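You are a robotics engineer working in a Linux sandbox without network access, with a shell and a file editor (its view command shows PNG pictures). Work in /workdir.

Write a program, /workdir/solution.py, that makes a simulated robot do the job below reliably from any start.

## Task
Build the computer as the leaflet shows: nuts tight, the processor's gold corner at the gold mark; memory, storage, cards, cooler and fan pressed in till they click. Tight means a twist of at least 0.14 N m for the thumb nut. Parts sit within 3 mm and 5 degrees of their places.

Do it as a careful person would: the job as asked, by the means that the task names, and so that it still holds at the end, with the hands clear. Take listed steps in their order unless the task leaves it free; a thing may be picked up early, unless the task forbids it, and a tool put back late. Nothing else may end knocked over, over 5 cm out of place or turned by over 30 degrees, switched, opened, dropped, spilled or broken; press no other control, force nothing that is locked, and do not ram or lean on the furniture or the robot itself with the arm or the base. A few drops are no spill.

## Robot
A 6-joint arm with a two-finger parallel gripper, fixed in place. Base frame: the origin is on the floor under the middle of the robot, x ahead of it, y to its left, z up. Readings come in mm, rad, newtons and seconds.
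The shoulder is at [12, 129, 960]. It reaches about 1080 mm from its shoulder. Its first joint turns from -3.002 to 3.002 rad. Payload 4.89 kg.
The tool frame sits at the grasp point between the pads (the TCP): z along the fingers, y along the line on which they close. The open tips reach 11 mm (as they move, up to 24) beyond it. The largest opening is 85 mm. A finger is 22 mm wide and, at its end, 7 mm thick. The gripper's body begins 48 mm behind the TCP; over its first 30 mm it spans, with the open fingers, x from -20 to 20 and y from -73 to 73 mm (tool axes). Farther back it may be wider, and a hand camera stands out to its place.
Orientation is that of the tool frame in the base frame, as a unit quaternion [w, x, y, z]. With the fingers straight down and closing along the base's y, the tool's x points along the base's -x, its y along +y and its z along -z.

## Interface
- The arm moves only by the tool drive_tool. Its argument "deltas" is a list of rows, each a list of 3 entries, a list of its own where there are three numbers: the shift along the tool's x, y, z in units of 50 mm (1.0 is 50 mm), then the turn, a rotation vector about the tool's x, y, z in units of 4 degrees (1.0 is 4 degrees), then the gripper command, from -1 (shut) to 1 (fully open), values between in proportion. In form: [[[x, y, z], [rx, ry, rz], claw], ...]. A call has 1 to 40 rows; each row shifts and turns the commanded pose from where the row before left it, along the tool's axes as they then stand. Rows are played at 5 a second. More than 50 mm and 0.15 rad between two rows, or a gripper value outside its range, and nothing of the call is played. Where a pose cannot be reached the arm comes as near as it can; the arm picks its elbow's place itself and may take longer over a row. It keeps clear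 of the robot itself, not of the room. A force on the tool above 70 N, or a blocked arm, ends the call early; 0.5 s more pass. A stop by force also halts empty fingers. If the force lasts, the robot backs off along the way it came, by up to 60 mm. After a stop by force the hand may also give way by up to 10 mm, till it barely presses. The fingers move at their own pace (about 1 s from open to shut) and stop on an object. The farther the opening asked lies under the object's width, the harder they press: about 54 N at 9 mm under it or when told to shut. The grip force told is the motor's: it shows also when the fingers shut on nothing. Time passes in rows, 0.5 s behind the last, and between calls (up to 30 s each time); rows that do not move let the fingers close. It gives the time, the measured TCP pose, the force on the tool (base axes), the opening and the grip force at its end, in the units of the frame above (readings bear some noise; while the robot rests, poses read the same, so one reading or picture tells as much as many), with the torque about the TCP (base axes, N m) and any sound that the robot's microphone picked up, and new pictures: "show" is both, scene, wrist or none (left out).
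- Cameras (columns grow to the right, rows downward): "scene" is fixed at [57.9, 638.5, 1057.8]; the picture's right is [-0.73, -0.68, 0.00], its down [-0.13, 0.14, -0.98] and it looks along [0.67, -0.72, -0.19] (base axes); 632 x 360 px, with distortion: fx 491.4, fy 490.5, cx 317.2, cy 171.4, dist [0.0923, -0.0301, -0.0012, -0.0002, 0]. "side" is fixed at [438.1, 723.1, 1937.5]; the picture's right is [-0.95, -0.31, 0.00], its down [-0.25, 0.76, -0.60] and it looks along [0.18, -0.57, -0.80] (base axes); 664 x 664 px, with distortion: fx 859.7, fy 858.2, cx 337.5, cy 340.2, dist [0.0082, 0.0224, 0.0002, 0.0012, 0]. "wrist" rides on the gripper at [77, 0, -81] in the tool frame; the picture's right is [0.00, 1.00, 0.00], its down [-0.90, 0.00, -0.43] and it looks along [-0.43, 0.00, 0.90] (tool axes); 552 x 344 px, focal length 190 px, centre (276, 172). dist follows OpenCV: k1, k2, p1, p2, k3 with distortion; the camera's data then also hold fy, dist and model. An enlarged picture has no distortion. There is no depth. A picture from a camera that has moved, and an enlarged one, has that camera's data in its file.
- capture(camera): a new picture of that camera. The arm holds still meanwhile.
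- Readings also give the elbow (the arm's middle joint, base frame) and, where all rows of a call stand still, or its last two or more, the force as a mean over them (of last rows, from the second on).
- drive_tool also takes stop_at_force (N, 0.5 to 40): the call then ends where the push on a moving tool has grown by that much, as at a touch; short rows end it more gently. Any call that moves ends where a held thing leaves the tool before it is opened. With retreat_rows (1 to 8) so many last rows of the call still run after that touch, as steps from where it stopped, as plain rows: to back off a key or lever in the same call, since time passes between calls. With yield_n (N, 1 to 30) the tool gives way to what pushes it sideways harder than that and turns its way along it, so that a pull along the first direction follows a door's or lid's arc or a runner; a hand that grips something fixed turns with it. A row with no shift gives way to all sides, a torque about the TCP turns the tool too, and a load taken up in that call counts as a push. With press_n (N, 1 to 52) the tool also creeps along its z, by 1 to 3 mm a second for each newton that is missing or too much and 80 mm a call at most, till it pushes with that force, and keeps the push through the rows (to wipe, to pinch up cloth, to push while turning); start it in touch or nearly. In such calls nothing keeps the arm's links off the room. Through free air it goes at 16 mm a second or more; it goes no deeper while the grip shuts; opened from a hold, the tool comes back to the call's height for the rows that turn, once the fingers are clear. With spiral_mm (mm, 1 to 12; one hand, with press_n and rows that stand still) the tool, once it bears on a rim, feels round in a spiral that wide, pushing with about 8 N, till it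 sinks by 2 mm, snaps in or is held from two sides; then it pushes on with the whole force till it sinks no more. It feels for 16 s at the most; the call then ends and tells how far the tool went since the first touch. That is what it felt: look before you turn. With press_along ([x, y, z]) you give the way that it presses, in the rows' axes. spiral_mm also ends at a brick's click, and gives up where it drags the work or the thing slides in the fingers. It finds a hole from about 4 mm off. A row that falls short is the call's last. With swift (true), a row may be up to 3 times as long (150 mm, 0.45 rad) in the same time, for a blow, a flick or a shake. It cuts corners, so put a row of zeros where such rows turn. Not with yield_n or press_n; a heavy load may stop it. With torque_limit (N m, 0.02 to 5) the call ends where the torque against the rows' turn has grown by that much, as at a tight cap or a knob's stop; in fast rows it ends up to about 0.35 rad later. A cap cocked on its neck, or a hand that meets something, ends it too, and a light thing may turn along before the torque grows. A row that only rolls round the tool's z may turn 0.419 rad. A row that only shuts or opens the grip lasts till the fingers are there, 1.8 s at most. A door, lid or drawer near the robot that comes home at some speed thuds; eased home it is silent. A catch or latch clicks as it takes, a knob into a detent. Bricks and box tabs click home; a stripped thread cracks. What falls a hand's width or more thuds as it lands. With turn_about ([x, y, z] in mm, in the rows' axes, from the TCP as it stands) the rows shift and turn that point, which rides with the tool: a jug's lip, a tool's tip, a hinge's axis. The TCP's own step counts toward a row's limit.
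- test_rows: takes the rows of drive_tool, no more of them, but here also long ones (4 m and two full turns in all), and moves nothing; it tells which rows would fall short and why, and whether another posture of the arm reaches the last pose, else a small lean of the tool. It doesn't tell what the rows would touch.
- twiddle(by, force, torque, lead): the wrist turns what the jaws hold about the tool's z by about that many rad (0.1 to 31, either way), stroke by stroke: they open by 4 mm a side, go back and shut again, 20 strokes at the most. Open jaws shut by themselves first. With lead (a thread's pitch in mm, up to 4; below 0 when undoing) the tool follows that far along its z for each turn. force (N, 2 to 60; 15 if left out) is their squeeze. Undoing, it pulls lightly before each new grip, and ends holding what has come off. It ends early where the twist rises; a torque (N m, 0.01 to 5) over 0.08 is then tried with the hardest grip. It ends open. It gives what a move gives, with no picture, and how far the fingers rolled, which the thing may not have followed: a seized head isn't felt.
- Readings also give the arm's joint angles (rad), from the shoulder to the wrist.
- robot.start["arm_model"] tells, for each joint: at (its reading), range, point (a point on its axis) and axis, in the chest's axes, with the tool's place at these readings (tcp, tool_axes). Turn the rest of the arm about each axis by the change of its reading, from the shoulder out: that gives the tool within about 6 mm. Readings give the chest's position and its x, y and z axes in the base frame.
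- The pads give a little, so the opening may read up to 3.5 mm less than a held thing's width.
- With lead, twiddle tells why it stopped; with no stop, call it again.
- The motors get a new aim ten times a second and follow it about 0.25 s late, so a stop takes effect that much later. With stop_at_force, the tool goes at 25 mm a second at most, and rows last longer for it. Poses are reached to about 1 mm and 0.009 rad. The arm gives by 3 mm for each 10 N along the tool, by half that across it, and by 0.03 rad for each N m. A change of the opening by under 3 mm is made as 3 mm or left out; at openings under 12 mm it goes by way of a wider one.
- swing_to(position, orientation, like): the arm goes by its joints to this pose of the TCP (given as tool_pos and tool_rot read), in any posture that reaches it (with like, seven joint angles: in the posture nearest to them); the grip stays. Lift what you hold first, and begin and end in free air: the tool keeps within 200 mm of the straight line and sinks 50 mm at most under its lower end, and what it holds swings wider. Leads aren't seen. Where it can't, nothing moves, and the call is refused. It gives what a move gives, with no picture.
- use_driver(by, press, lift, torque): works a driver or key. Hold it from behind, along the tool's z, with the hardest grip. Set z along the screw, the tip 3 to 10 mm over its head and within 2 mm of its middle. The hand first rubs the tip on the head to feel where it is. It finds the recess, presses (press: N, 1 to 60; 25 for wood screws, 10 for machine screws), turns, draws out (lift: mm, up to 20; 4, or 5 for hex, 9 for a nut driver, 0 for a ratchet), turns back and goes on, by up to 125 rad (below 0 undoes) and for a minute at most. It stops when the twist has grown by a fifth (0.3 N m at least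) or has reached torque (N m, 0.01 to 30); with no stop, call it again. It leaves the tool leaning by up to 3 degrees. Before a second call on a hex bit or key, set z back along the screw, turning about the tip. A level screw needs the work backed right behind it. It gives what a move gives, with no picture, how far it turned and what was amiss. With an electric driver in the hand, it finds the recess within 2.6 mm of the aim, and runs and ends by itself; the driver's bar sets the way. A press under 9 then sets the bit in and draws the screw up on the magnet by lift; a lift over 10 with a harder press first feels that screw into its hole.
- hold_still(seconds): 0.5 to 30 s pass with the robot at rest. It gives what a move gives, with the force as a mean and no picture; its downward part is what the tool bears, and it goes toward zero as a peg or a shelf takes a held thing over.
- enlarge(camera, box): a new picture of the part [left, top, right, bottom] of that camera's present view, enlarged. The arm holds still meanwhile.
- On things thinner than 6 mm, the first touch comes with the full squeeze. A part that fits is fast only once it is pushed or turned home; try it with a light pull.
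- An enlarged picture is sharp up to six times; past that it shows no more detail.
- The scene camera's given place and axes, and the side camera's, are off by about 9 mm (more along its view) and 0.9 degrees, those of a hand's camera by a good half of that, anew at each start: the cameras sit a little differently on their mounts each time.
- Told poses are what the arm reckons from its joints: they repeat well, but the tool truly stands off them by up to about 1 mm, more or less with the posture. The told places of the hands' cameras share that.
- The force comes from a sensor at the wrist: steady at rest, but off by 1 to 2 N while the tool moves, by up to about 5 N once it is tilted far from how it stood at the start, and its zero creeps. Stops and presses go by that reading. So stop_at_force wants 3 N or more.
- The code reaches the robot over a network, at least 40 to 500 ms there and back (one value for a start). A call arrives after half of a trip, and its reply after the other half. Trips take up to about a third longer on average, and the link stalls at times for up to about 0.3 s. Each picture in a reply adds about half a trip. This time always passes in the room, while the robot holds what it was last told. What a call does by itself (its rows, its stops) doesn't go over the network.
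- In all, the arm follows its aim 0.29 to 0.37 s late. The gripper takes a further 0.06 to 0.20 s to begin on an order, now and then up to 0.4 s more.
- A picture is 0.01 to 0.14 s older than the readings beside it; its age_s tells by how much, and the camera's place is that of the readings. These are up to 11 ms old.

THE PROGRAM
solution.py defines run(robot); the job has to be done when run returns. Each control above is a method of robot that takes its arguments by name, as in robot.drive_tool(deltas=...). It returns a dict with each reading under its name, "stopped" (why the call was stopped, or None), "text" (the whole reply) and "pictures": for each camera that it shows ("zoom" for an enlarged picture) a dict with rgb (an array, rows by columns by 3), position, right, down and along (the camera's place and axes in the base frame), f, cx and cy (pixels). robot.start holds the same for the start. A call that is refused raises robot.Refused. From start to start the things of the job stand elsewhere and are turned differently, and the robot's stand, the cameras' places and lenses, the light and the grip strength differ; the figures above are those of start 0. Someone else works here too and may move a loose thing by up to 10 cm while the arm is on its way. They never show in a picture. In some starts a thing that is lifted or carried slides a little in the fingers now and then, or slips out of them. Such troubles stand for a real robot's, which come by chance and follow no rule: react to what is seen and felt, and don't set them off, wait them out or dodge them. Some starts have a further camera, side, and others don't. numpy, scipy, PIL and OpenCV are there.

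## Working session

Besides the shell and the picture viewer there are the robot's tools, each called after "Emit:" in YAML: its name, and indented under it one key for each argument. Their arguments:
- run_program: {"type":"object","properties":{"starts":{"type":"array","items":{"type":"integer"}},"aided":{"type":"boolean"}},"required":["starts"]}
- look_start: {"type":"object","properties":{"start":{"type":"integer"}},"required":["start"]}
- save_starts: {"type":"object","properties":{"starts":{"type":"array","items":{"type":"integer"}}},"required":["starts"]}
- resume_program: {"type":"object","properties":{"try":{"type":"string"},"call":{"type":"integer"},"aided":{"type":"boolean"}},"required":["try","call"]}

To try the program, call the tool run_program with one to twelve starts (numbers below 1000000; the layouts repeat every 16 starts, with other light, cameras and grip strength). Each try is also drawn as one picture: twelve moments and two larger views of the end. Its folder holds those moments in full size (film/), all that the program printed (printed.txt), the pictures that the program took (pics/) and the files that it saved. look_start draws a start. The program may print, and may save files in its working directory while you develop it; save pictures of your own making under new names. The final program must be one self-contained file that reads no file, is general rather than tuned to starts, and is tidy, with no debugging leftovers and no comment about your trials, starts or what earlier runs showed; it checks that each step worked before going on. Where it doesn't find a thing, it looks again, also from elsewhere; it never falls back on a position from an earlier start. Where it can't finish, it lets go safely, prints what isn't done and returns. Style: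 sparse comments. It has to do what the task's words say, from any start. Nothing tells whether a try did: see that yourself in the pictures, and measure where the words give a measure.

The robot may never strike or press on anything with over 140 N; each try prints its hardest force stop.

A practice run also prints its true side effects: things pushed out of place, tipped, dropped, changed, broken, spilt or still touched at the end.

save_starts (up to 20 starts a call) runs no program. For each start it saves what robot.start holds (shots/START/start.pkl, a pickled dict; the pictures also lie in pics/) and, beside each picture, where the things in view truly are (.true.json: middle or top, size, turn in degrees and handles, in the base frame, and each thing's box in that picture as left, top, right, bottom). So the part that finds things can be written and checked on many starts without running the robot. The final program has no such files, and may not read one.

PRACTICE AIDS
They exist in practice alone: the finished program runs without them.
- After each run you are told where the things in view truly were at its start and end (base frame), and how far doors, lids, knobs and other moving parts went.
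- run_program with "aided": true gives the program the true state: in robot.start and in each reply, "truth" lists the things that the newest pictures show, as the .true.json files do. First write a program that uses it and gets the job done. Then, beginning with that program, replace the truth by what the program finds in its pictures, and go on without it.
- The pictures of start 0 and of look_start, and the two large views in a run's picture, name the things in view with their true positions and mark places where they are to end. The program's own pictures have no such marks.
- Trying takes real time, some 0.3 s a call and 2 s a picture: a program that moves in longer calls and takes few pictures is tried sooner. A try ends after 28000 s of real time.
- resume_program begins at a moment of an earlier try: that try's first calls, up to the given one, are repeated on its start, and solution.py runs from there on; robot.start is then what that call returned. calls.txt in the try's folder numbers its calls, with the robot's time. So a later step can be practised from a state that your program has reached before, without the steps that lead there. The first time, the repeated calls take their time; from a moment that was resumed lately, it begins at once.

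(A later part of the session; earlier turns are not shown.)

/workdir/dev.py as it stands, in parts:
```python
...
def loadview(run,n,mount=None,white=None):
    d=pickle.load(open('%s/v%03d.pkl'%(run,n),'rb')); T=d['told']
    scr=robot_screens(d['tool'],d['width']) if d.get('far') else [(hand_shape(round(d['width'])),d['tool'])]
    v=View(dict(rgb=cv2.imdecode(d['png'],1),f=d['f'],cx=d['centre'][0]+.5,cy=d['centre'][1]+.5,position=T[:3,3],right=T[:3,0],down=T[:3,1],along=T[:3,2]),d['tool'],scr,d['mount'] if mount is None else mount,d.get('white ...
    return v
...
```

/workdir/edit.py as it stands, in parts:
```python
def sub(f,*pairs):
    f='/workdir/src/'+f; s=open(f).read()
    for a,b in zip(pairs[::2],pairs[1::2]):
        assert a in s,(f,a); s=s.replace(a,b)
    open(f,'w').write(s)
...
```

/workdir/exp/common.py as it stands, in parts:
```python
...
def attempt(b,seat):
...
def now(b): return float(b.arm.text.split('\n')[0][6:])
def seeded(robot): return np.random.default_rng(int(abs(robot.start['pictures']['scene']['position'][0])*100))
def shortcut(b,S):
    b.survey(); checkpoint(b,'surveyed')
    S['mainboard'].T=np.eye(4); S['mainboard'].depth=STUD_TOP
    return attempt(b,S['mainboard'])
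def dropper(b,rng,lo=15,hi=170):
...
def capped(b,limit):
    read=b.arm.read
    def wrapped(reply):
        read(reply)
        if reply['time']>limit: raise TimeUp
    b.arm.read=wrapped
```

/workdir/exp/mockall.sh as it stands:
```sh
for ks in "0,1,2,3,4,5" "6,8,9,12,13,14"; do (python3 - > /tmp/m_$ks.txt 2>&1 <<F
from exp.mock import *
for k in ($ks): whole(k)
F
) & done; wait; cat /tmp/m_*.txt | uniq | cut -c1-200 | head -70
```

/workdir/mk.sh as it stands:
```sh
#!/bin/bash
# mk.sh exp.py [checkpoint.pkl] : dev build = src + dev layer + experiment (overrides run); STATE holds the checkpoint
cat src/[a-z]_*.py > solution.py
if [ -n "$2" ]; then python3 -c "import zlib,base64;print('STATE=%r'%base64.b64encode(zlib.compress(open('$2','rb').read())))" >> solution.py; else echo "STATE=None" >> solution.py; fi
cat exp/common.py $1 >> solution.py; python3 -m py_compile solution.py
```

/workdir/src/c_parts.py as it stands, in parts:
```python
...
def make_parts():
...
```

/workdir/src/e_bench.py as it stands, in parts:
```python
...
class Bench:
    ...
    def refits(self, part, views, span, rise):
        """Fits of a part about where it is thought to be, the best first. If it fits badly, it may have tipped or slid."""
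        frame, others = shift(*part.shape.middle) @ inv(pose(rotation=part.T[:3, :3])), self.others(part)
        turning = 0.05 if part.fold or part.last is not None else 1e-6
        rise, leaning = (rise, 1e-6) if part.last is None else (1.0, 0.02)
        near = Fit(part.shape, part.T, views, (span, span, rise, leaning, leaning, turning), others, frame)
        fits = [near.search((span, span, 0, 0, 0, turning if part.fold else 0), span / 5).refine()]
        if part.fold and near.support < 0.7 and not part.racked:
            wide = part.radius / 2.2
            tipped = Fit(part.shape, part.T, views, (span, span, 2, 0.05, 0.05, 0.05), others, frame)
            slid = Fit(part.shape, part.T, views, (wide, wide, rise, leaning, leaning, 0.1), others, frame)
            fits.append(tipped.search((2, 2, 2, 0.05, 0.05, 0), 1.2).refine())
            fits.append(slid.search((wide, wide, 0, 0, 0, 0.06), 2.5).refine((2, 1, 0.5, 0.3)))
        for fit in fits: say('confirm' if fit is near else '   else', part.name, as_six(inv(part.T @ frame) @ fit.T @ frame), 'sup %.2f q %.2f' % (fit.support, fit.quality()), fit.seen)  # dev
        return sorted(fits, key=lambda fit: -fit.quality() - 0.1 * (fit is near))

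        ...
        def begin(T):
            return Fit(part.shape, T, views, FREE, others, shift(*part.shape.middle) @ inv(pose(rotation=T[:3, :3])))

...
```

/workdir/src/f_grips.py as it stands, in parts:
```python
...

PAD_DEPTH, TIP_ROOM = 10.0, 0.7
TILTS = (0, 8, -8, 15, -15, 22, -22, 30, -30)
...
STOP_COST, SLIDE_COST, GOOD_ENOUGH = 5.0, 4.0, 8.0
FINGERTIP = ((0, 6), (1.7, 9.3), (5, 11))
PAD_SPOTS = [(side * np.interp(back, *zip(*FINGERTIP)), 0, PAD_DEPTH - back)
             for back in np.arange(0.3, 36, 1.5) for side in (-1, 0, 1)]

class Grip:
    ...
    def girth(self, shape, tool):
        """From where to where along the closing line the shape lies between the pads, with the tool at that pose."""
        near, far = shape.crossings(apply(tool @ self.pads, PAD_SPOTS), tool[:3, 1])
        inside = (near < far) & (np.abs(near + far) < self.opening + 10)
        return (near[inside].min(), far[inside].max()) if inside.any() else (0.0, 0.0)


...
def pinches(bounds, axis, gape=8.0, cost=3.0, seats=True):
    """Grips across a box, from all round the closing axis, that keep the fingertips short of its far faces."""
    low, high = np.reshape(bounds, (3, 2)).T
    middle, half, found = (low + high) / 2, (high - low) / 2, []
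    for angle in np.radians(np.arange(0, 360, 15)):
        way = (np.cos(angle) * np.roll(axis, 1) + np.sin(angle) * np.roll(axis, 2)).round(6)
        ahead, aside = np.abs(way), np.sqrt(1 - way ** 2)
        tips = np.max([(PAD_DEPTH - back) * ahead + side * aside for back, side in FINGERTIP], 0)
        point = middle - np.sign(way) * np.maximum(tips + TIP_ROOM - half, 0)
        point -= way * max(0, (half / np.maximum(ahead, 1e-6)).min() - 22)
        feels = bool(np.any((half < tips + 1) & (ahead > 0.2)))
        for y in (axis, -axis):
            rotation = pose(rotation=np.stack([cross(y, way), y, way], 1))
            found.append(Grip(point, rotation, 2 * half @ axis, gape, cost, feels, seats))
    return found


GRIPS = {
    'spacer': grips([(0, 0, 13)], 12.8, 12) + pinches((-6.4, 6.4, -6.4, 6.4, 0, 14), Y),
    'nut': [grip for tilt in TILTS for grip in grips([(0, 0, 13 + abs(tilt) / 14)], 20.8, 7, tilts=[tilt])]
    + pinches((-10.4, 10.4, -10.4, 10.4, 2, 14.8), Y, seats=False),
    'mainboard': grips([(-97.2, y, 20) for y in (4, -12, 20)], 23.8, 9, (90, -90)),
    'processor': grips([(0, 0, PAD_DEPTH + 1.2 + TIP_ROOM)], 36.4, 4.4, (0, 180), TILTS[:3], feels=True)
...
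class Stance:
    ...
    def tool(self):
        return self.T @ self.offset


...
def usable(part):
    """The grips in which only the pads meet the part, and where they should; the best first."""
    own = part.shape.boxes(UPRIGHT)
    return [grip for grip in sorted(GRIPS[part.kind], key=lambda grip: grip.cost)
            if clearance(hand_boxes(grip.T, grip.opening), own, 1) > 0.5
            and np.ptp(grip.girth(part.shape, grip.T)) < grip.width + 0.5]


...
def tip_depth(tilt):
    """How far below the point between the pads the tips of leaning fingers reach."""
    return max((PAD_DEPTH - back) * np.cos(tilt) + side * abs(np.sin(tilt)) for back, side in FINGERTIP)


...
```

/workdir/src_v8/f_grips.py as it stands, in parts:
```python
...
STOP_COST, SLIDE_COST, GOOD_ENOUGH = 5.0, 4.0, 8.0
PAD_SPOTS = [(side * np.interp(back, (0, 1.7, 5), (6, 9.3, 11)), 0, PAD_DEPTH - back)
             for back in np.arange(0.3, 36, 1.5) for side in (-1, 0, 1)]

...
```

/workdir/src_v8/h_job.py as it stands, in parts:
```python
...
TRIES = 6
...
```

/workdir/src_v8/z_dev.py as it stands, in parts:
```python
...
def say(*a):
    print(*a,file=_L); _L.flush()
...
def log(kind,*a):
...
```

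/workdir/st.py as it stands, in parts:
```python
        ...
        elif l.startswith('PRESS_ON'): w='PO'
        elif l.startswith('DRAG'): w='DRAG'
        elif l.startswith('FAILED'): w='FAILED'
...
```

Emit:
resume_program:
  try: "027_start227"
  call: 70
  aided: true

```text
start 227: the program ran to its end; ended at 620 s after 129 calls; force stops 0; side effects: none; picture: runs/029_start227/film.png
truly, at the start (base frame, mm): mainboard middle [943.0, 159.0, 756.0], turned -95.0 degrees; spacer middle [579.0, -179.0, 747.0], turned 114.0 degrees; spacer middle [623.0, -489.0, 747.0], turned -14.0 degrees; spacer middle [593.0, -226.0, 747.0], turned 129.0 degrees; spacer middle [530.0, -132.0, 747.0], turned -128.0 degrees; processor middle [602.0, 25.0, 754.0], turned -90.0 degrees; power supply middle [637.0, -608.0, 781.0], turned 74.0 degrees; drive middle [825.0, -555.0, 778.0], turned 0.0 degrees; thumb nut middle [550.0, -253.0, 747.0], turned -147.0 degrees; thumb nut middle [632.0, -190.0, 747.0], turned -101.0 degrees; thumb nut middle [562.0, -402.0, 747.0], turned 81.0 degrees; thumb nut middle [574.0, -316.0, 747.0], turned 39.0 degrees; storage module middle [654.0, -446.0, 747.0], turned 1.0 degrees; memory stick middle [739.0, -515.0, 761.0], turned 0.0 degrees; memory stick middle [779.0, -515.0, 761.0], turned 0.0 degrees; cooler middle [687.0, 180.0, 782.0], turned -8.0 degrees
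truly, at the end (base frame, mm): mainboard middle [773.0, -155.0, 766.0], turned -90.0 degrees; spacer middle [579.0, -179.0, 747.0], turned 114.0 degrees; spacer middle [623.0, -489.0, 747.0], turned -14.0 degrees; spacer middle [593.0, -226.0, 747.0], turned 129.0 degrees; spacer middle [530.0, -132.0, 747.0], turned -128.0 degrees; processor middle [602.0, 25.0, 754.0], turned -90.0 degrees; power supply middle [637.0, -608.0, 781.0], turned 74.0 degrees; drive middle [825.0, -555.0, 778.0], turned 0.0 degrees; thumb nut middle [550.0, -253.0, 747.0], turned -147.0 degrees; thumb nut middle [632.0, -190.0, 747.0], turned -101.0 degrees; thumb nut middle [562.0, -402.0, 747.0], turned 81.0 degrees; thumb nut middle [574.0, -316.0, 747.0], turned 39.0 degrees; storage module middle [654.0, -446.0, 747.0], turned 1.0 degrees; memory stick middle [738.0, -515.0, 761.0], turned 0.0 degrees; memory stick middle [779.0, 55.0, 743.0], turned -59.0 degrees; cooler middle [687.0, 180.0, 782.0], turned -8.0 degrees
```

```bash
cd /workdir; cat > lg.sh <<'E'
#!/bin/bash
# lg.sh RUNDIR [width]
grep -vE "cand|view|route|^found|^follow|^blades|^confirm (nut|spa|cool|fan|pad|proc|stor|pow)|w 8[45]\.. g 0" runs/$1/log.txt | sed -E 's/np.float64//g; s/ e \[[^]]*\] \[[^]]*\]//; s/ M \[[^]]*\]//; s/\{.stop_at_force.: ([^}]*)\}/sf\1/; s/stopped in row/row/; s/  +/ /g' | cut -c1-${2:-130}
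E
chmod +x lg.sh; ./lg.sh 029_start227 | head -70
```

```text
START memory stick 2
PLAN memory stick 2 None inf True
DISLODGE 0 None [-25. -0. 0.]
 #71 221.3 n25 at [ 761. -582.7 815.9] F [-0.6 0.1 0.3] w 0.0 g 46 
 #72 224.0 n9 at [ 761.2 -582.9 776.2] F [0.1 0.1 0.9] w 0.0 g 46 sf5 
 #73 226.4 n8 at [ 761.4 -548. 776.5] F [ 0.2 -0.1 0.3] w 0.0 g 47 sf9 
 #74 227.4 n1 at [ 760.4 -551.2 776.3] F [ 0.4 -0.1 0.5] w 0.0 g 47 
 #75 228.6 n2 at [ 760.6 -550.8 816.3] F [1.1 0.5 0.4] w 0.0 g 46 
PLAN memory stick 2 None inf True
DISLODGE 0 (([45, -8, 17], [0.0, 1.0, 0.1], 'z'), (36.0), (4.1)) None
 #82 264.2 n11 at [ 740. -431.2 865.4] F [-0.9 1.7 -0.5] w 45.2 g 0 
confirm memory stick 2 [-0.21 -0.27 -0.73 -0. 0.01 -0. ] sup 0.72 q 0.71 746
 #84 268.4 n15 at [ 753.6 -431.8 801.4] F [-0.2 1.2 0.6] w 45.2 g 0 sf5 
confirm memory stick 2 [-0.02 -0.14 0.09 -0. -0.01 0. ] sup 0.76 q 0.69 739
 #86 271.3 n8 at [ 759.4 -431.7 771.8] F [-1.1 1.2 0.2] w 45.2 g 0 sf5 
 #87 273.1 n2 at [ 759.5 -431.7 772.2] F [-0.8 1.1 0.9] w 36.0 g 58 
 #88 274.7 n4 at [ 759.6 -431.8 792. ] F [-0.8 0.7 -1.2] w 36.0 g 58 
 #89 282.1 n32 at [814.2 82.3 798.5] F [-1.6 0.1 0.6] w 36.0 g 58 
 #90 284.5 n8 at [814.5 81.9 768.8] F [-0.6 0.7 1.2] w 36.0 g 58 sf4 row 8: touch
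 #91 285.9 n2 at [814.5 81.9 768.8] F [-0.7 0.8 1.1] w 45.5 g 0 
 #92 287.1 n2 at [810.1 88.9 808.4] F [-0.8 0.4 0.6] w 45.5 g 0 
confirm memory stick 2 [ 0.04 -0.09 0.01 0. 0. 0. ] sup 0.98 q 0.76 1542
PLAN memory stick 2 (([0, -10, 18], [0.7, 0.7, 0.0], 'z'), 0, 0.0, '') 13.8 False
 #106 358.6 n29 at [714.2 16.9 830.8] F [-0.4 0.5 -3.7] w 44.5 g 0 
confirm memory stick 2 [ 0.27 0.1 -0.12 0. -0.01 -0. ] sup 0.84 q 0.62 501
 #108 362.8 n15 at [753.7 40.5 784. ] F [-0.3 0.7 -3.2] w 44.5 g 0 sf5 
confirm memory stick 2 [ 0.1 0.42 0.68 -0.04 -0.03 -0. ] sup 0.92 q 0.56 317
 #110 365.3 n6 at [768.3 50. 768.4] F [-2. 1. -2.8] w 44.5 g 0 sf5 
 #111 366.9 n7 at [771.5 52.1 765. ] F [-0.5 0.7 -2.8] w 44.5 g 0 sf3 row 5: touch
touch_down True 3.1
 #112 368.1 n2 at [746.6 39.1 792.5] F [-0.6 1.2 -3.7] w 44.5 g 0 
confirm memory stick 2 [-0.34 -0.21 -0.19 -0. -0.01 0. ] sup 0.99 q 0.87 498
PLAN memory stick 2 (([0, 10, 18], [-0.7, -0.7, -0.0], 'z'), 0, 0.0, '') 13.8 False
 #115 380.6 n14 at [713.2 17.4 830. ] F [-1. 0.5 -2.4] w 44.8 g 0 
confirm memory stick 2 [ 1.36 1.21 -0.42 0.01 0. 0. ] sup 0.79 q 0.58 417
 #117 384.8 n15 at [754.6 42.1 783. ] F [-0.9 0.1 -2.5] w 44.8 g 0 sf5 
confirm memory stick 2 [-0.56 -0.5 0.9 -0.04 -0.03 -0. ] sup 0.93 q 0.50 311
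 #119 387.3 n6 at [768.7 50.9 767.5] F [-1. 1. -2.9] w 44.8 g 0 sf5 
 #120 389.0 n7 at [771.9 52.5 764.9] F [-1.4 0.5 -2.8] w 44.8 g 0 sf3 row 5: touch
touch_down True 3.3
 #121 390.2 n2 at [746.8 39.7 792.7] F [-1. 1.6 -3.5] w 44.8 g 0 
confirm memory stick 2 [-0.12 -0.13 -0.23 -0.01 -0.01 0. ] sup 0.97 q 0.86 498
 else cooler [-0.39 -0.67 0.07 0.01 0.01 0. ] sup 0.72 q 0.33 816
 else cooler [-0.24 -0.36 -0. 0. 0. 0. ] sup 0.72 q 0.31 743
PLAN memory stick 2 (([0, -10, 18], [0.7, 0.7, 0.0], 'z'), 0, 0.0, '') 13.8 False
 #124 406.2 n30 at [712.8 17.6 829. ] F [-0.8 1. -2.6] w 44.8 g 0 
confirm memory stick 2 [-0.06 0.23 -0.04 -0.01 -0.01 -0. ] sup 0.81 q 0.70 663
 #126 410.2 n14 at [752. 41. 783.1] F [-0.6 1.6 -3.1] w 44.8 g 0 sf5 
confirm memory stick 2 [ 0.27 0.42 0.33 -0.03 0. 0. ] sup 0.84 q 0.72 555
 #128 412.7 n6 at [767.5 50.3 767.7] F [-1.9 -0.3 -3.4] w 44.8 g 0 sf5 
 #129 414.1 n7 at [770.7 51.9 765.3] F [-1.3 0.7 -3.1] w 44.8 g 0 sf3 row 4: touch
touch_down True 4.0
 #130 415.4 n2 at [746. 39.9 793.5] F [-1.2 0.6 -2.8] w 44.8 g 0 
confirm memory stick 2 [-0.03 0.14 -0.21 -0. -0. -0. ] sup 0.97 q 0.86 498
PLAN memory stick 2 (([0, 10, 18], [-0.7, -0.7, -0.0], 'z'), 0, 0.0, '') 13.8 False
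 #133 434.4 n30 at [711.8 16.7 829.3] F [-0.8 0.6 -2.9] w 44.8 g 0 
confirm memory stick 2 [ 0.36 0.13 -0.19 -0.02 0. 0. ] sup 0.80 q 0.73 663
 #135 438.6 n15 at [753.1 41.2 783.5] F [-0.7 1.3 -3. ] w 44.8 g 0 sf5 
confirm memory stick 2 [-0.24 -0.02 0.51 -0.02 -0.01 0. ] sup 0.85 q 0.74 556
 #137 441.1 n6 at [767.4 50.2 767.9] F [-1.6 0.2 -2.8] w 44.8 g 0 sf5 
 #138 442.6 n7 at [770.6 51.5 765.2] F [-0.9 0.4 -1.9] w 44.8 g 0 sf3 row 4: touch
touch_down True 4.1
 #139 443.8 n2 at [746.6 39.2 793.2] F [-0.2 0.7 -3.6] w 44.8 g 0 
confirm memory stick 2 [ 0.37 -0.13 -0.21 -0. -0. 0. ] sup 0.98 q 0.86 498
PLAN memory stick 2 (([0, -9, 18], [0.5, 0.9, 0.0], 'z'), 0, 0.0, '') 13.9 False
 #142 462.4 n28 at [731.3 29.5 845.6] F [-1.9 0.6 -1.9] w 44.8 g 0 
confirm memory stick 2 [-0.13 0.4 0.6 -0.03 -0. 0. ] sup 0.90 q 0.74 640
 #144 466.4 n14 at [760.3 47.1 789.7] F [-1.3 0. -1.7] w 44.8 g 0 sf5 
confirm memory stick 2 [-0.15 -0.15 -0.01 -0. 0. 0. ] sup 0.90 q 0.74 387
 #146 468.8 n6 at [771. 52.7 769. ] F [-0.7 0.4 -1.5] w 44.8 g 0 sf5 
```

```bash
cd /workdir && ./lg.sh 029_start227 | sed -n 71,110p; grep -E "^  #(110|111|119|120|128|129|137|138|146|147) " runs/029_start227/log.txt | cut -c1-130; python3 - <<'E'
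from dev import *
for n in (107,109,145):
    v=loadview('runs/029_start227',n); print(n,v.tool[:3,:3].round(2).tolist())
im=np.hstack([loadview('runs/029_start227',n).rgb for n in (109,113)])
Image.fromarray(im).save('/tmp/a.png')
E
```

```text
 #147 470.6 n7 at [774. 53.5 766.3] F [-0.5 0.2 -1.8] w 44.8 g 0 sf3 row 5: touch
touch_down True 3.8
 #148 471.8 n2 at [756. 45.5 800.6] F [-0.6 0.4 -3. ] w 44.8 g 0 
confirm memory stick 2 [-0.08 0.15 -0.16 -0. -0. -0. ] sup 0.97 q 0.85 498
PLAN memory stick 2 (([0, 9, 18], [-0.5, -0.9, -0.0], 'z'), 0, 0.0, '') 13.9 False
 #151 490.5 n28 at [730. 30.9 845.6] F [-0.1 0.6 -1.4] w 44.8 g 0 
confirm memory stick 2 [-0.05 0.23 1.17 -0.04 -0.01 -0. ] sup 0.96 q 0.79 555
 #153 494.6 n14 at [759.2 47.7 791.5] F [-1.3 1.1 -2.1] w 44.8 g 0 sf5 
confirm memory stick 2 [ 0.12 0.07 -0.34 0.01 0.01 0. ] sup 0.83 q 0.69 387
 #155 497.0 n6 at [770.3 51.9 770.3] F [-1.7 -0.2 -1.5] w 44.8 g 0 sf5 
 #156 498.8 n7 at [773.3 53.5 766.5] F [-1.2 0.6 -1.4] w 44.8 g 0 sf3 row 5: touch
touch_down True 3.9
 #157 500.0 n2 at [754.5 45.3 800.8] F [-0.2 1.4 -1.1] w 44.8 g 0 
confirm memory stick 2 [-0.13 -0.13 -0.03 -0. -0. 0. ] sup 0.99 q 0.87 498
MISHAP memory stick 2 Failed('it could not be gripped')
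== checkpoint 159 mishap memory stick 2 cpu 88
confirm network card [ 1.92 -3.42 0. 0. -0. 0.03] sup 0.73 q 0.64 561
PLAN memory stick 2 (([0, -9, 18], [-0.5, 0.9, 0.0], 'z'), 0, 0.0, '') 14.1 False
 #163 523.2 n25 at [823. 87.2 846.3] F [ 1.8 -0.2 3.7] w 44.8 g 0 
confirm memory stick 2 [-0.06 0.47 1.13 0. 0.01 0. ] sup 0.93 q 0.91 420
 #165 527.3 n14 at [797. 69.6 790.9] F [ 1.9 -0.1 3.6] w 44.8 g 0 sf5 
confirm memory stick 2 [-0.02 -0.36 -0.02 0. 0. -0. ] sup 0.96 q 0.79 415
 #167 529.7 n6 at [788.2 61.7 770.7] F [ 2. -0.1 4. ] w 44.8 g 0 sf5 
 #168 531.5 n7 at [785.3 60.1 765.5] F [2.3 0.3 4. ] w 44.8 g 1 sf3 row 6: touch
touch_down True 2.8
 #169 532.8 n2 at [801.2 71.6 799.9] F [ 1.4 -0.2 2.7] w 44.8 g 0 
confirm memory stick 2 [ 0.26 0.02 -0.24 -0. -0. 0. ] sup 1.00 q 0.88 498
PLAN memory stick 2 (([0, 9, 18], [0.5, -0.9, 0.0], 'z'), 0, 0.0, '') 14.0 False
 #172 550.9 n28 at [822.4 86.9 845.3] F [ 2. -0.3 3.4] w 44.8 g 0 
confirm memory stick 2 [-0.16 0.51 1.15 0. 0.02 -0. ] sup 0.92 q 0.90 420
 #174 554.9 n14 at [797.3 68.6 790.5] F [ 2.4 -1. 3.1] w 44.8 g 0 sf5 
confirm memory stick 2 [-0.1 -0.21 0.17 0. 0. 0. ] sup 0.96 q 0.79 414
 #176 557.3 n6 at [787.1 61. 769.3] F [ 1.9 -0.2 3.3] w 44.8 g 0 sf5 
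 #177 559.1 n7 at [785.1 59.9 765.3] F [ 0.9 -0.3 4.7] w 44.8 g 0 sf3 row 5: touch
touch_down True 2.6
 #178 560.3 n2 at [801.4 71.1 800.3] F [0.6 0.3 3.1] w 44.8 g 0 
confirm memory stick 2 [-0.17 0.02 -0.19 0. -0. 0. ] sup 1.00 q 0.88 498
PLAN memory stick 2 (([0, -9, 18], [0.5, 0.9, 0.0], 'z'), 0, 0.0, '') 14.5 False
 #181 575.0 n12 at [728.7 31. 843.9] F [-1. 0.3 -2.3] w 44.8 g 0 
confirm memory stick 2 [ 1.28 1.04 0.49 -0.01 0.01 -0. ] sup 0.69 q 0.68 588
  #110 365.3 n6 at [768.3  50.  768.4] e [ 0.5 -0.4  0.6] [-3  3  1] F [-2.   1.  -2.8] M [ 0.06 -0.44 -0.17] w 44.5 g 0 {'stop_at
  #111 366.9 n7 at [771.5  52.1 765. ] e [-0.1 -0.3  6.1] [-2  4  1] F [-0.5  0.7 -2.8] M [ 0.12 -0.32 -0.08] w 44.5 g 0 {'stop_at
  #119 387.3 n6 at [768.7  50.9 767.5] e [ 0.8  0.5 -0.1] [6 1 2] F [-1.   1.  -2.9] M [ 0.05 -0.33 -0.13] w 44.8 g 0 {'stop_at_fo
  #120 389.0 n7 at [771.9  52.5 764.9] e [0.2 0.1 6.3] [ 7 -1  0] F [-1.4  0.5 -2.8] M [ 0.12 -0.37 -0.11] w 44.8 g 0 {'stop_at_fo
  #128 412.7 n6 at [767.5  50.3 767.7] e [ 0.  -0.1  0.4] [-5  0  2] F [-1.9 -0.3 -3.4] M [ 0.19 -0.48 -0.06] w 44.8 g 0 {'stop_at
  #129 414.1 n7 at [770.7  51.9 765.3] e [-0.5 -0.4  7. ] [-5  0  2] F [-1.3  0.7 -3.1] M [ 0.1  -0.4  -0.13] w 44.8 g 0 {'stop_at
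  #137 441.1 n6 at [767.4  50.2 767.9] e [0.1 0.1 0.7] [1 0 1] F [-1.6  0.2 -2.8] M [ 0.13 -0.39 -0.09] w 44.8 g 0 {'stop_at_force
  #138 442.6 n7 at [770.6  51.5 765.2] e [-0.4 -0.6  7.1] [ 1 -1  2] F [-0.9  0.4 -1.9] M [ 0.08 -0.26 -0.08] w 44.8 g 0 {'stop_at
  #146 468.8 n6 at [771.   52.7 769. ] e [ 0.4  0.5 -0.6] [-1  4  0] F [-0.7  0.4 -1.5] M [ 0.03 -0.17 -0.05] w 44.8 g 0 {'stop_at
  #147 470.6 n7 at [774.   53.5 766.3] e [0.7 0.  6.8] [-1  4  0] F [-0.5  0.2 -1.8] M [ 0.05 -0.18 -0.03] w 44.8 g 0 {'stop_at_fo
107 [[-0.6, -0.52, 0.61], [-0.37, 0.85, 0.36], [-0.7, -0.01, -0.71]]
109 [[-0.6, -0.52, 0.61], [-0.38, 0.85, 0.36], [-0.71, -0.01, -0.71]]
145 [[0.72, 0.52, 0.45], [0.48, -0.85, 0.22], [0.5, 0.06, -0.87]]Traceback (most recent call last):
  File "<stdin>", line 4, in <module>
  File "/workdir/dev.py", line 80, in loadview
    d=pickle.load(open('%s/v%03d.pkl'%(run,n),'rb')); T=d['told']
                  ~~~~^^^^^^^^^^^^^^^^^^^^^^^^^^^^^
FileNotFoundError: [Errno 2] No such file or directory: 'runs/029_start227/v113.pkl'
```

View /tmp/a.png

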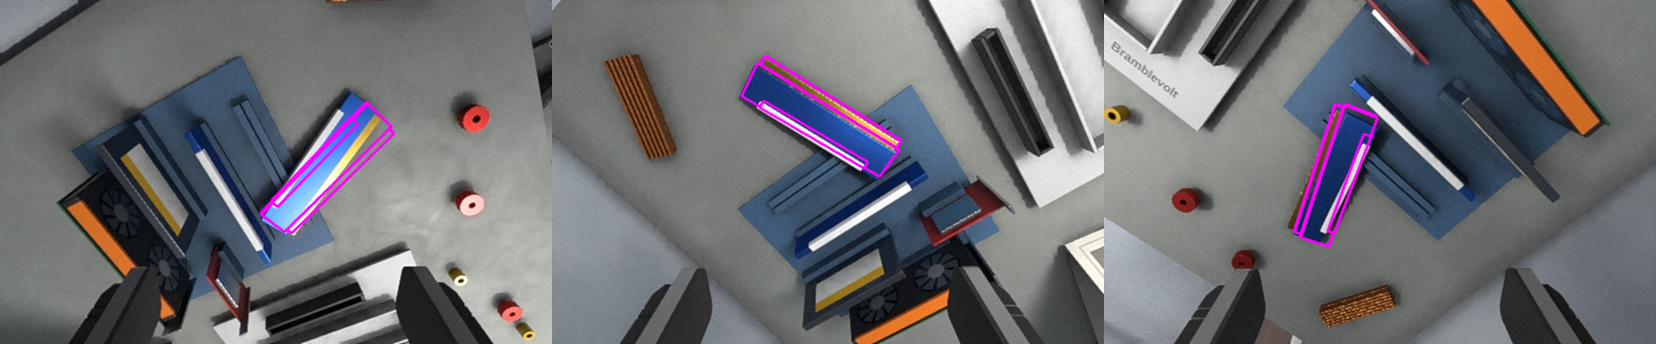

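```bash
cd /workdir && python3 - <<'E'
from edit import *
sub('f_grips.py','FINGERTIP = ((0, 6), (1.7, 9.3), (5, 11))\nPAD_SPOTS = [(side * np.interp(back, *zip(*FINGERTIP)), 0, PAD_DEPTH - back)\n             for back in np.arange(0.3, 36, 1.5) for side in (-1, 0, 1)]',
 'PAD_SPOTS = [(side * np.interp(back, (0, 1.7, 5), (6, 9.3, 11)), 0, PAD_DEPTH - back)\n             for back in np.arange(0.3, 36, 1.5) for side in (-1, 0, 1)]',
 'tips = np.max([(PAD_DEPTH - back) * ahead + side * aside for back, side in FINGERTIP], 0)','tips = PAD_DEPTH * ahead + PAD_SIDE * aside',
 'return max((PAD_DEPTH - back) * np.cos(tilt) + side * abs(np.sin(tilt)) for back, side in FINGERTIP)','return PAD_DEPTH * np.cos(tilt) + PAD_SIDE * abs(np.sin(tilt))',
 'PAD_DEPTH, TIP_ROOM = 10.0, 0.7','PAD_DEPTH, PAD_SIDE, TIP_ROOM = 10.0, 11.0, 0.7')
sub('e_bench.py',"(1.0, 0.02)","(1.0, 0.002)")
E
grep -h "touch_down" runs/02[4-7]*/log.txt | sort | uniq -c | sort -k4 -n | awk '{printf "%s%s×%s ",substr($3,1,1),$4,$1}'; echo; python3 - <<'E'
from dev import *
P=make_parts()
for n in ('memory stick 1','network card','processor','spacer 1','nut 1','storage module','graphics card','drive'):
    p=P[n]; print(n,len(usable(p)),len(GRIPS[p.kind]),[g.label for g in usable(p) if np.ptp(g.girth(p.shape,g.T))<g.width-3][:6])
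E
```

```text
F-4.1×1 F-4.0×1 F-3.5×1 F-3.4×1 F-3.0×1 F-2.9×2 F-2.8×1 F-2.5×1 F-2.4×1 T-1.9×1 T-1.5×2 T-0.8×1 T-0.6×2 T-0.4×1 T-0.3×2 T-0.2×2 T-0.1×3 T0.0×1 T0.1×4 T0.2×3 T0.4×2 T0.5×2 T0.6×1 T0.8×3 T1.3×1 T1.4×1 T1.7×1 T2.4×1 T4.6×1 T5.2×1 T5.4×1 T5.7×1 T6.4×1 T6.5×1 
memory stick 1 264 277 []
network card 430 476 [([-2, -16, 39], [0.9, 0.5, 0.0], 'z'), ([-2, -16, 39], [0.9, 0.5, 0.0], 'z'), ([-2, -16, 39], [0.7, 0.7, 0.0], 'z'), ([-2, -16, 39], [0.7, 0.7, 0.0], 'z'), ([-2, -16, 39], [0.5, 0.9, 0.0], 'z'), ([-2, -16, 39], [0.5, 0.9, 0.0], 'z')]
processor 102 106 [([0, 0, 2], [0.0, 1.0, 0.0], 'x'), ([0, 0, 2], [0.0, 1.0, 0.0], 'x'), ([0, 0, 2], [0.0, -1.0, 0.0], 'x'), ([0, 0, 2], [0.0, -1.0, 0.0], 'x'), ([0, 0, 14], [-0.0, -1.0, -0.3], 'x'), ([0, 0, 14], [-0.0, -1.0, -0.3], 'x')]
spacer 1 57 57 []
nut 1 57 57 []
storage module 335 335 []
graphics card 428 552 [([0, -14, 34], [0.9, 0.5, 0.0], 'z'), ([0, -14, 34], [0.9, 0.5, 0.0], 'z'), ([0, -15, 34], [0.7, 0.7, 0.0], 'z'), ([0, -15, 34], [0.7, 0.7, 0.0], 'z'), ([0, -14, 34], [0.5, 0.9, 0.0], 'z'), ([0, -14, 34], [0.5, 0.9, 0.0], 'z')]
drive 234 238 []
```

```bash
cd /workdir && cat > exp/drop.py <<'E'
def run(robot):
    b,arm,P,S=begin(robot); rng=seeded(robot); capped(b,860); res=[]
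    global TRIES; TRIES=3
    try:
        if not shortcut(b,S): return
        drop=dropper(b,rng,15,130); names=['memory stick 1','memory stick 2','network card','graphics card','drive']
        first=rng.integers(5)
        for i,n in enumerate(names):
            if i>=first-1 and rng.random()<0.8: drop(n)
            if now(b)>680: break
            res.append((n,attempt(b,S[n])))
    except TimeUp: say('TIMEUP')
    print(res)
E
sed -i "s/elif l.startswith('DRAG'): w='DRAG'/elif l.startswith('DISLODGE') and not l.endswith('None None'): w='PUSH' if l.split()[2]=='None' else 'SCOOP'\n        elif l.startswith('ASIDE'): w='ASIDE'\n        elif l.startswith('touch_down') and float(l.split()[-1])>=2.5: w='early'/" st.py
./mk.sh exp/drop.py; (bash exp/mockall.sh 2>&1 | cut -c1-200)
```

```text
   leans []
layout 0 time 862 calls 352 cpu 8 worst (np.float64(1.1), 'insert storage module') []
   leans []
layout 1 time 897 calls 362 cpu 10 worst (np.float64(0.5), 'insert storage module') ['cooler']
   SLIDE_GRIP ([5, -7, 59], [0.0, 0.0, -1.0], 'y') [-33.26   0.    28.9    0.     0.52  -0.  ] take graphics card
   SLIDE_GRIP ([0, 0, 58], [0.0, 0.0, -1.0], 'y') [-32.53   0.    30.86  -0.     0.66   0.  ] take drive
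   leans [('graphics card', ([-25, -7, 59], [0.5, 0.0, -0.9], 'y'), 22), ('drive', ([-30, 0, 58], [0.6, 0.0, -0.8], 'y'), 12)]
layout 2 time 1028 calls 409 cpu 39 worst (np.float64(1.1), 'insert storage module') ['cooler']
   leans []
layout 3 time 871 calls 351 cpu 9 worst (np.float64(1.1), 'insert storage module') []
   SLIDE_GRIP ([5, -7, 59], [0.0, 0.0, -1.0], 'y') [-20.78   0.    24.78   0.     0.66  -0.  ] take graphics card
   leans [('memory stick 1', ([0, 0, 30], [0.0, 0.0, -1.0], 'y'), -8), ('graphics card', ([-10, -7, 59], [0.6, 0.0, -0.8], 'y'), 6)]
layout 4 time 908 calls 377 cpu 19 worst (np.float64(0.6), 'take fan') ['cooler']
   route 125 0 -2.1 insert storage module
   MISHAP fan Failed('a place is out of reach') take fan
   leans []
layout 5 time 929 calls 375 cpu 36 worst (np.float64(1.1), 'insert storage module') ['cooler', 'fan', 'PSU moved']
   route 125 0 -6.0 insert storage module
   SLIDE_GRIP ([5, -7, 59], [0.0, 0.0, -1.0], 'y') [-35.89  -0.    23.8    0.     0.38  -0.  ] take graphics card
   SLIDE_GRIP ([0, 0, 58], [0.0, 0.0, -1.0], 'y') [-33.2    0.    26.15   0.     0.52  -0.  ] take drive
   leans [('graphics card', ([-25, -7, 52], [0.4, 0.0, -0.9], 'y'), 26), ('drive', ([-30, 0, 58], [0.5, 0.0, -0.9], 'y'), 16)]
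layout 6 time 1195 calls 463 cpu 53 worst (np.float64(0.2), 'take fan') ['cooler', 'fan', 'fan']
   route 125 0 -5.8 insert storage module
   SLIDE_GRIP ([0, 0, 30], [0.0, 0.0, -1.0], 'y') [-33.22   0.    16.3   -0.     0.38   0.  ] take memory stick 1
   leans [('memory stick 1', ([-30, 0, 30], [0.4, 0.0, -0.9], 'y'), -6), ('fan', ([2, 0, 22], [-0.9, 0.0, -0.4], 'y'), -2)]
layout 8 time 880 calls 360 cpu 16 worst (np.float64(0.5), 'insert storage module') []
   SLIDE_GRIP ([5, -7, 59], [0.0, 0.0, -1.0], 'y') [-10.3    0.    16.86  -0.     0.79   0.  ] take graphics card
   leans [('graphics card', ([5, -7, 59], [0.7, 0.0, -0.7], 'y'), 6)]
layout 9 time 889 calls 359 cpu 15 worst (np.float64(0.5), 'insert storage module') []
   leans [('storage module', ([-26, 0, 17], [0.0, 0.0, -1.0], 'y'), -12)]
layout 12 time 901 calls 361 cpu 30 worst (np.float64(0.8), 'take spacer 3') ['mainboard']
   SLIDE_GRIP ([5, -7, 59], [0.0, 0.0, -1.0], 'y') [-23.77   0.    22.     0.     0.52  -0.  ] take graphics card
   leans [('graphics card', ([-10, -7, 52], [0.5, 0.0, -0.9], 'y'), 16)]
layout 13 time 1025 calls 402 cpu 37 worst (np.float64(0.7), 'take fan') ['cooler', 'fan']
   leans []
layout 14 time 853 calls 350 cpu 8 worst (np.float64(1.1), 'insert storage module') []
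```

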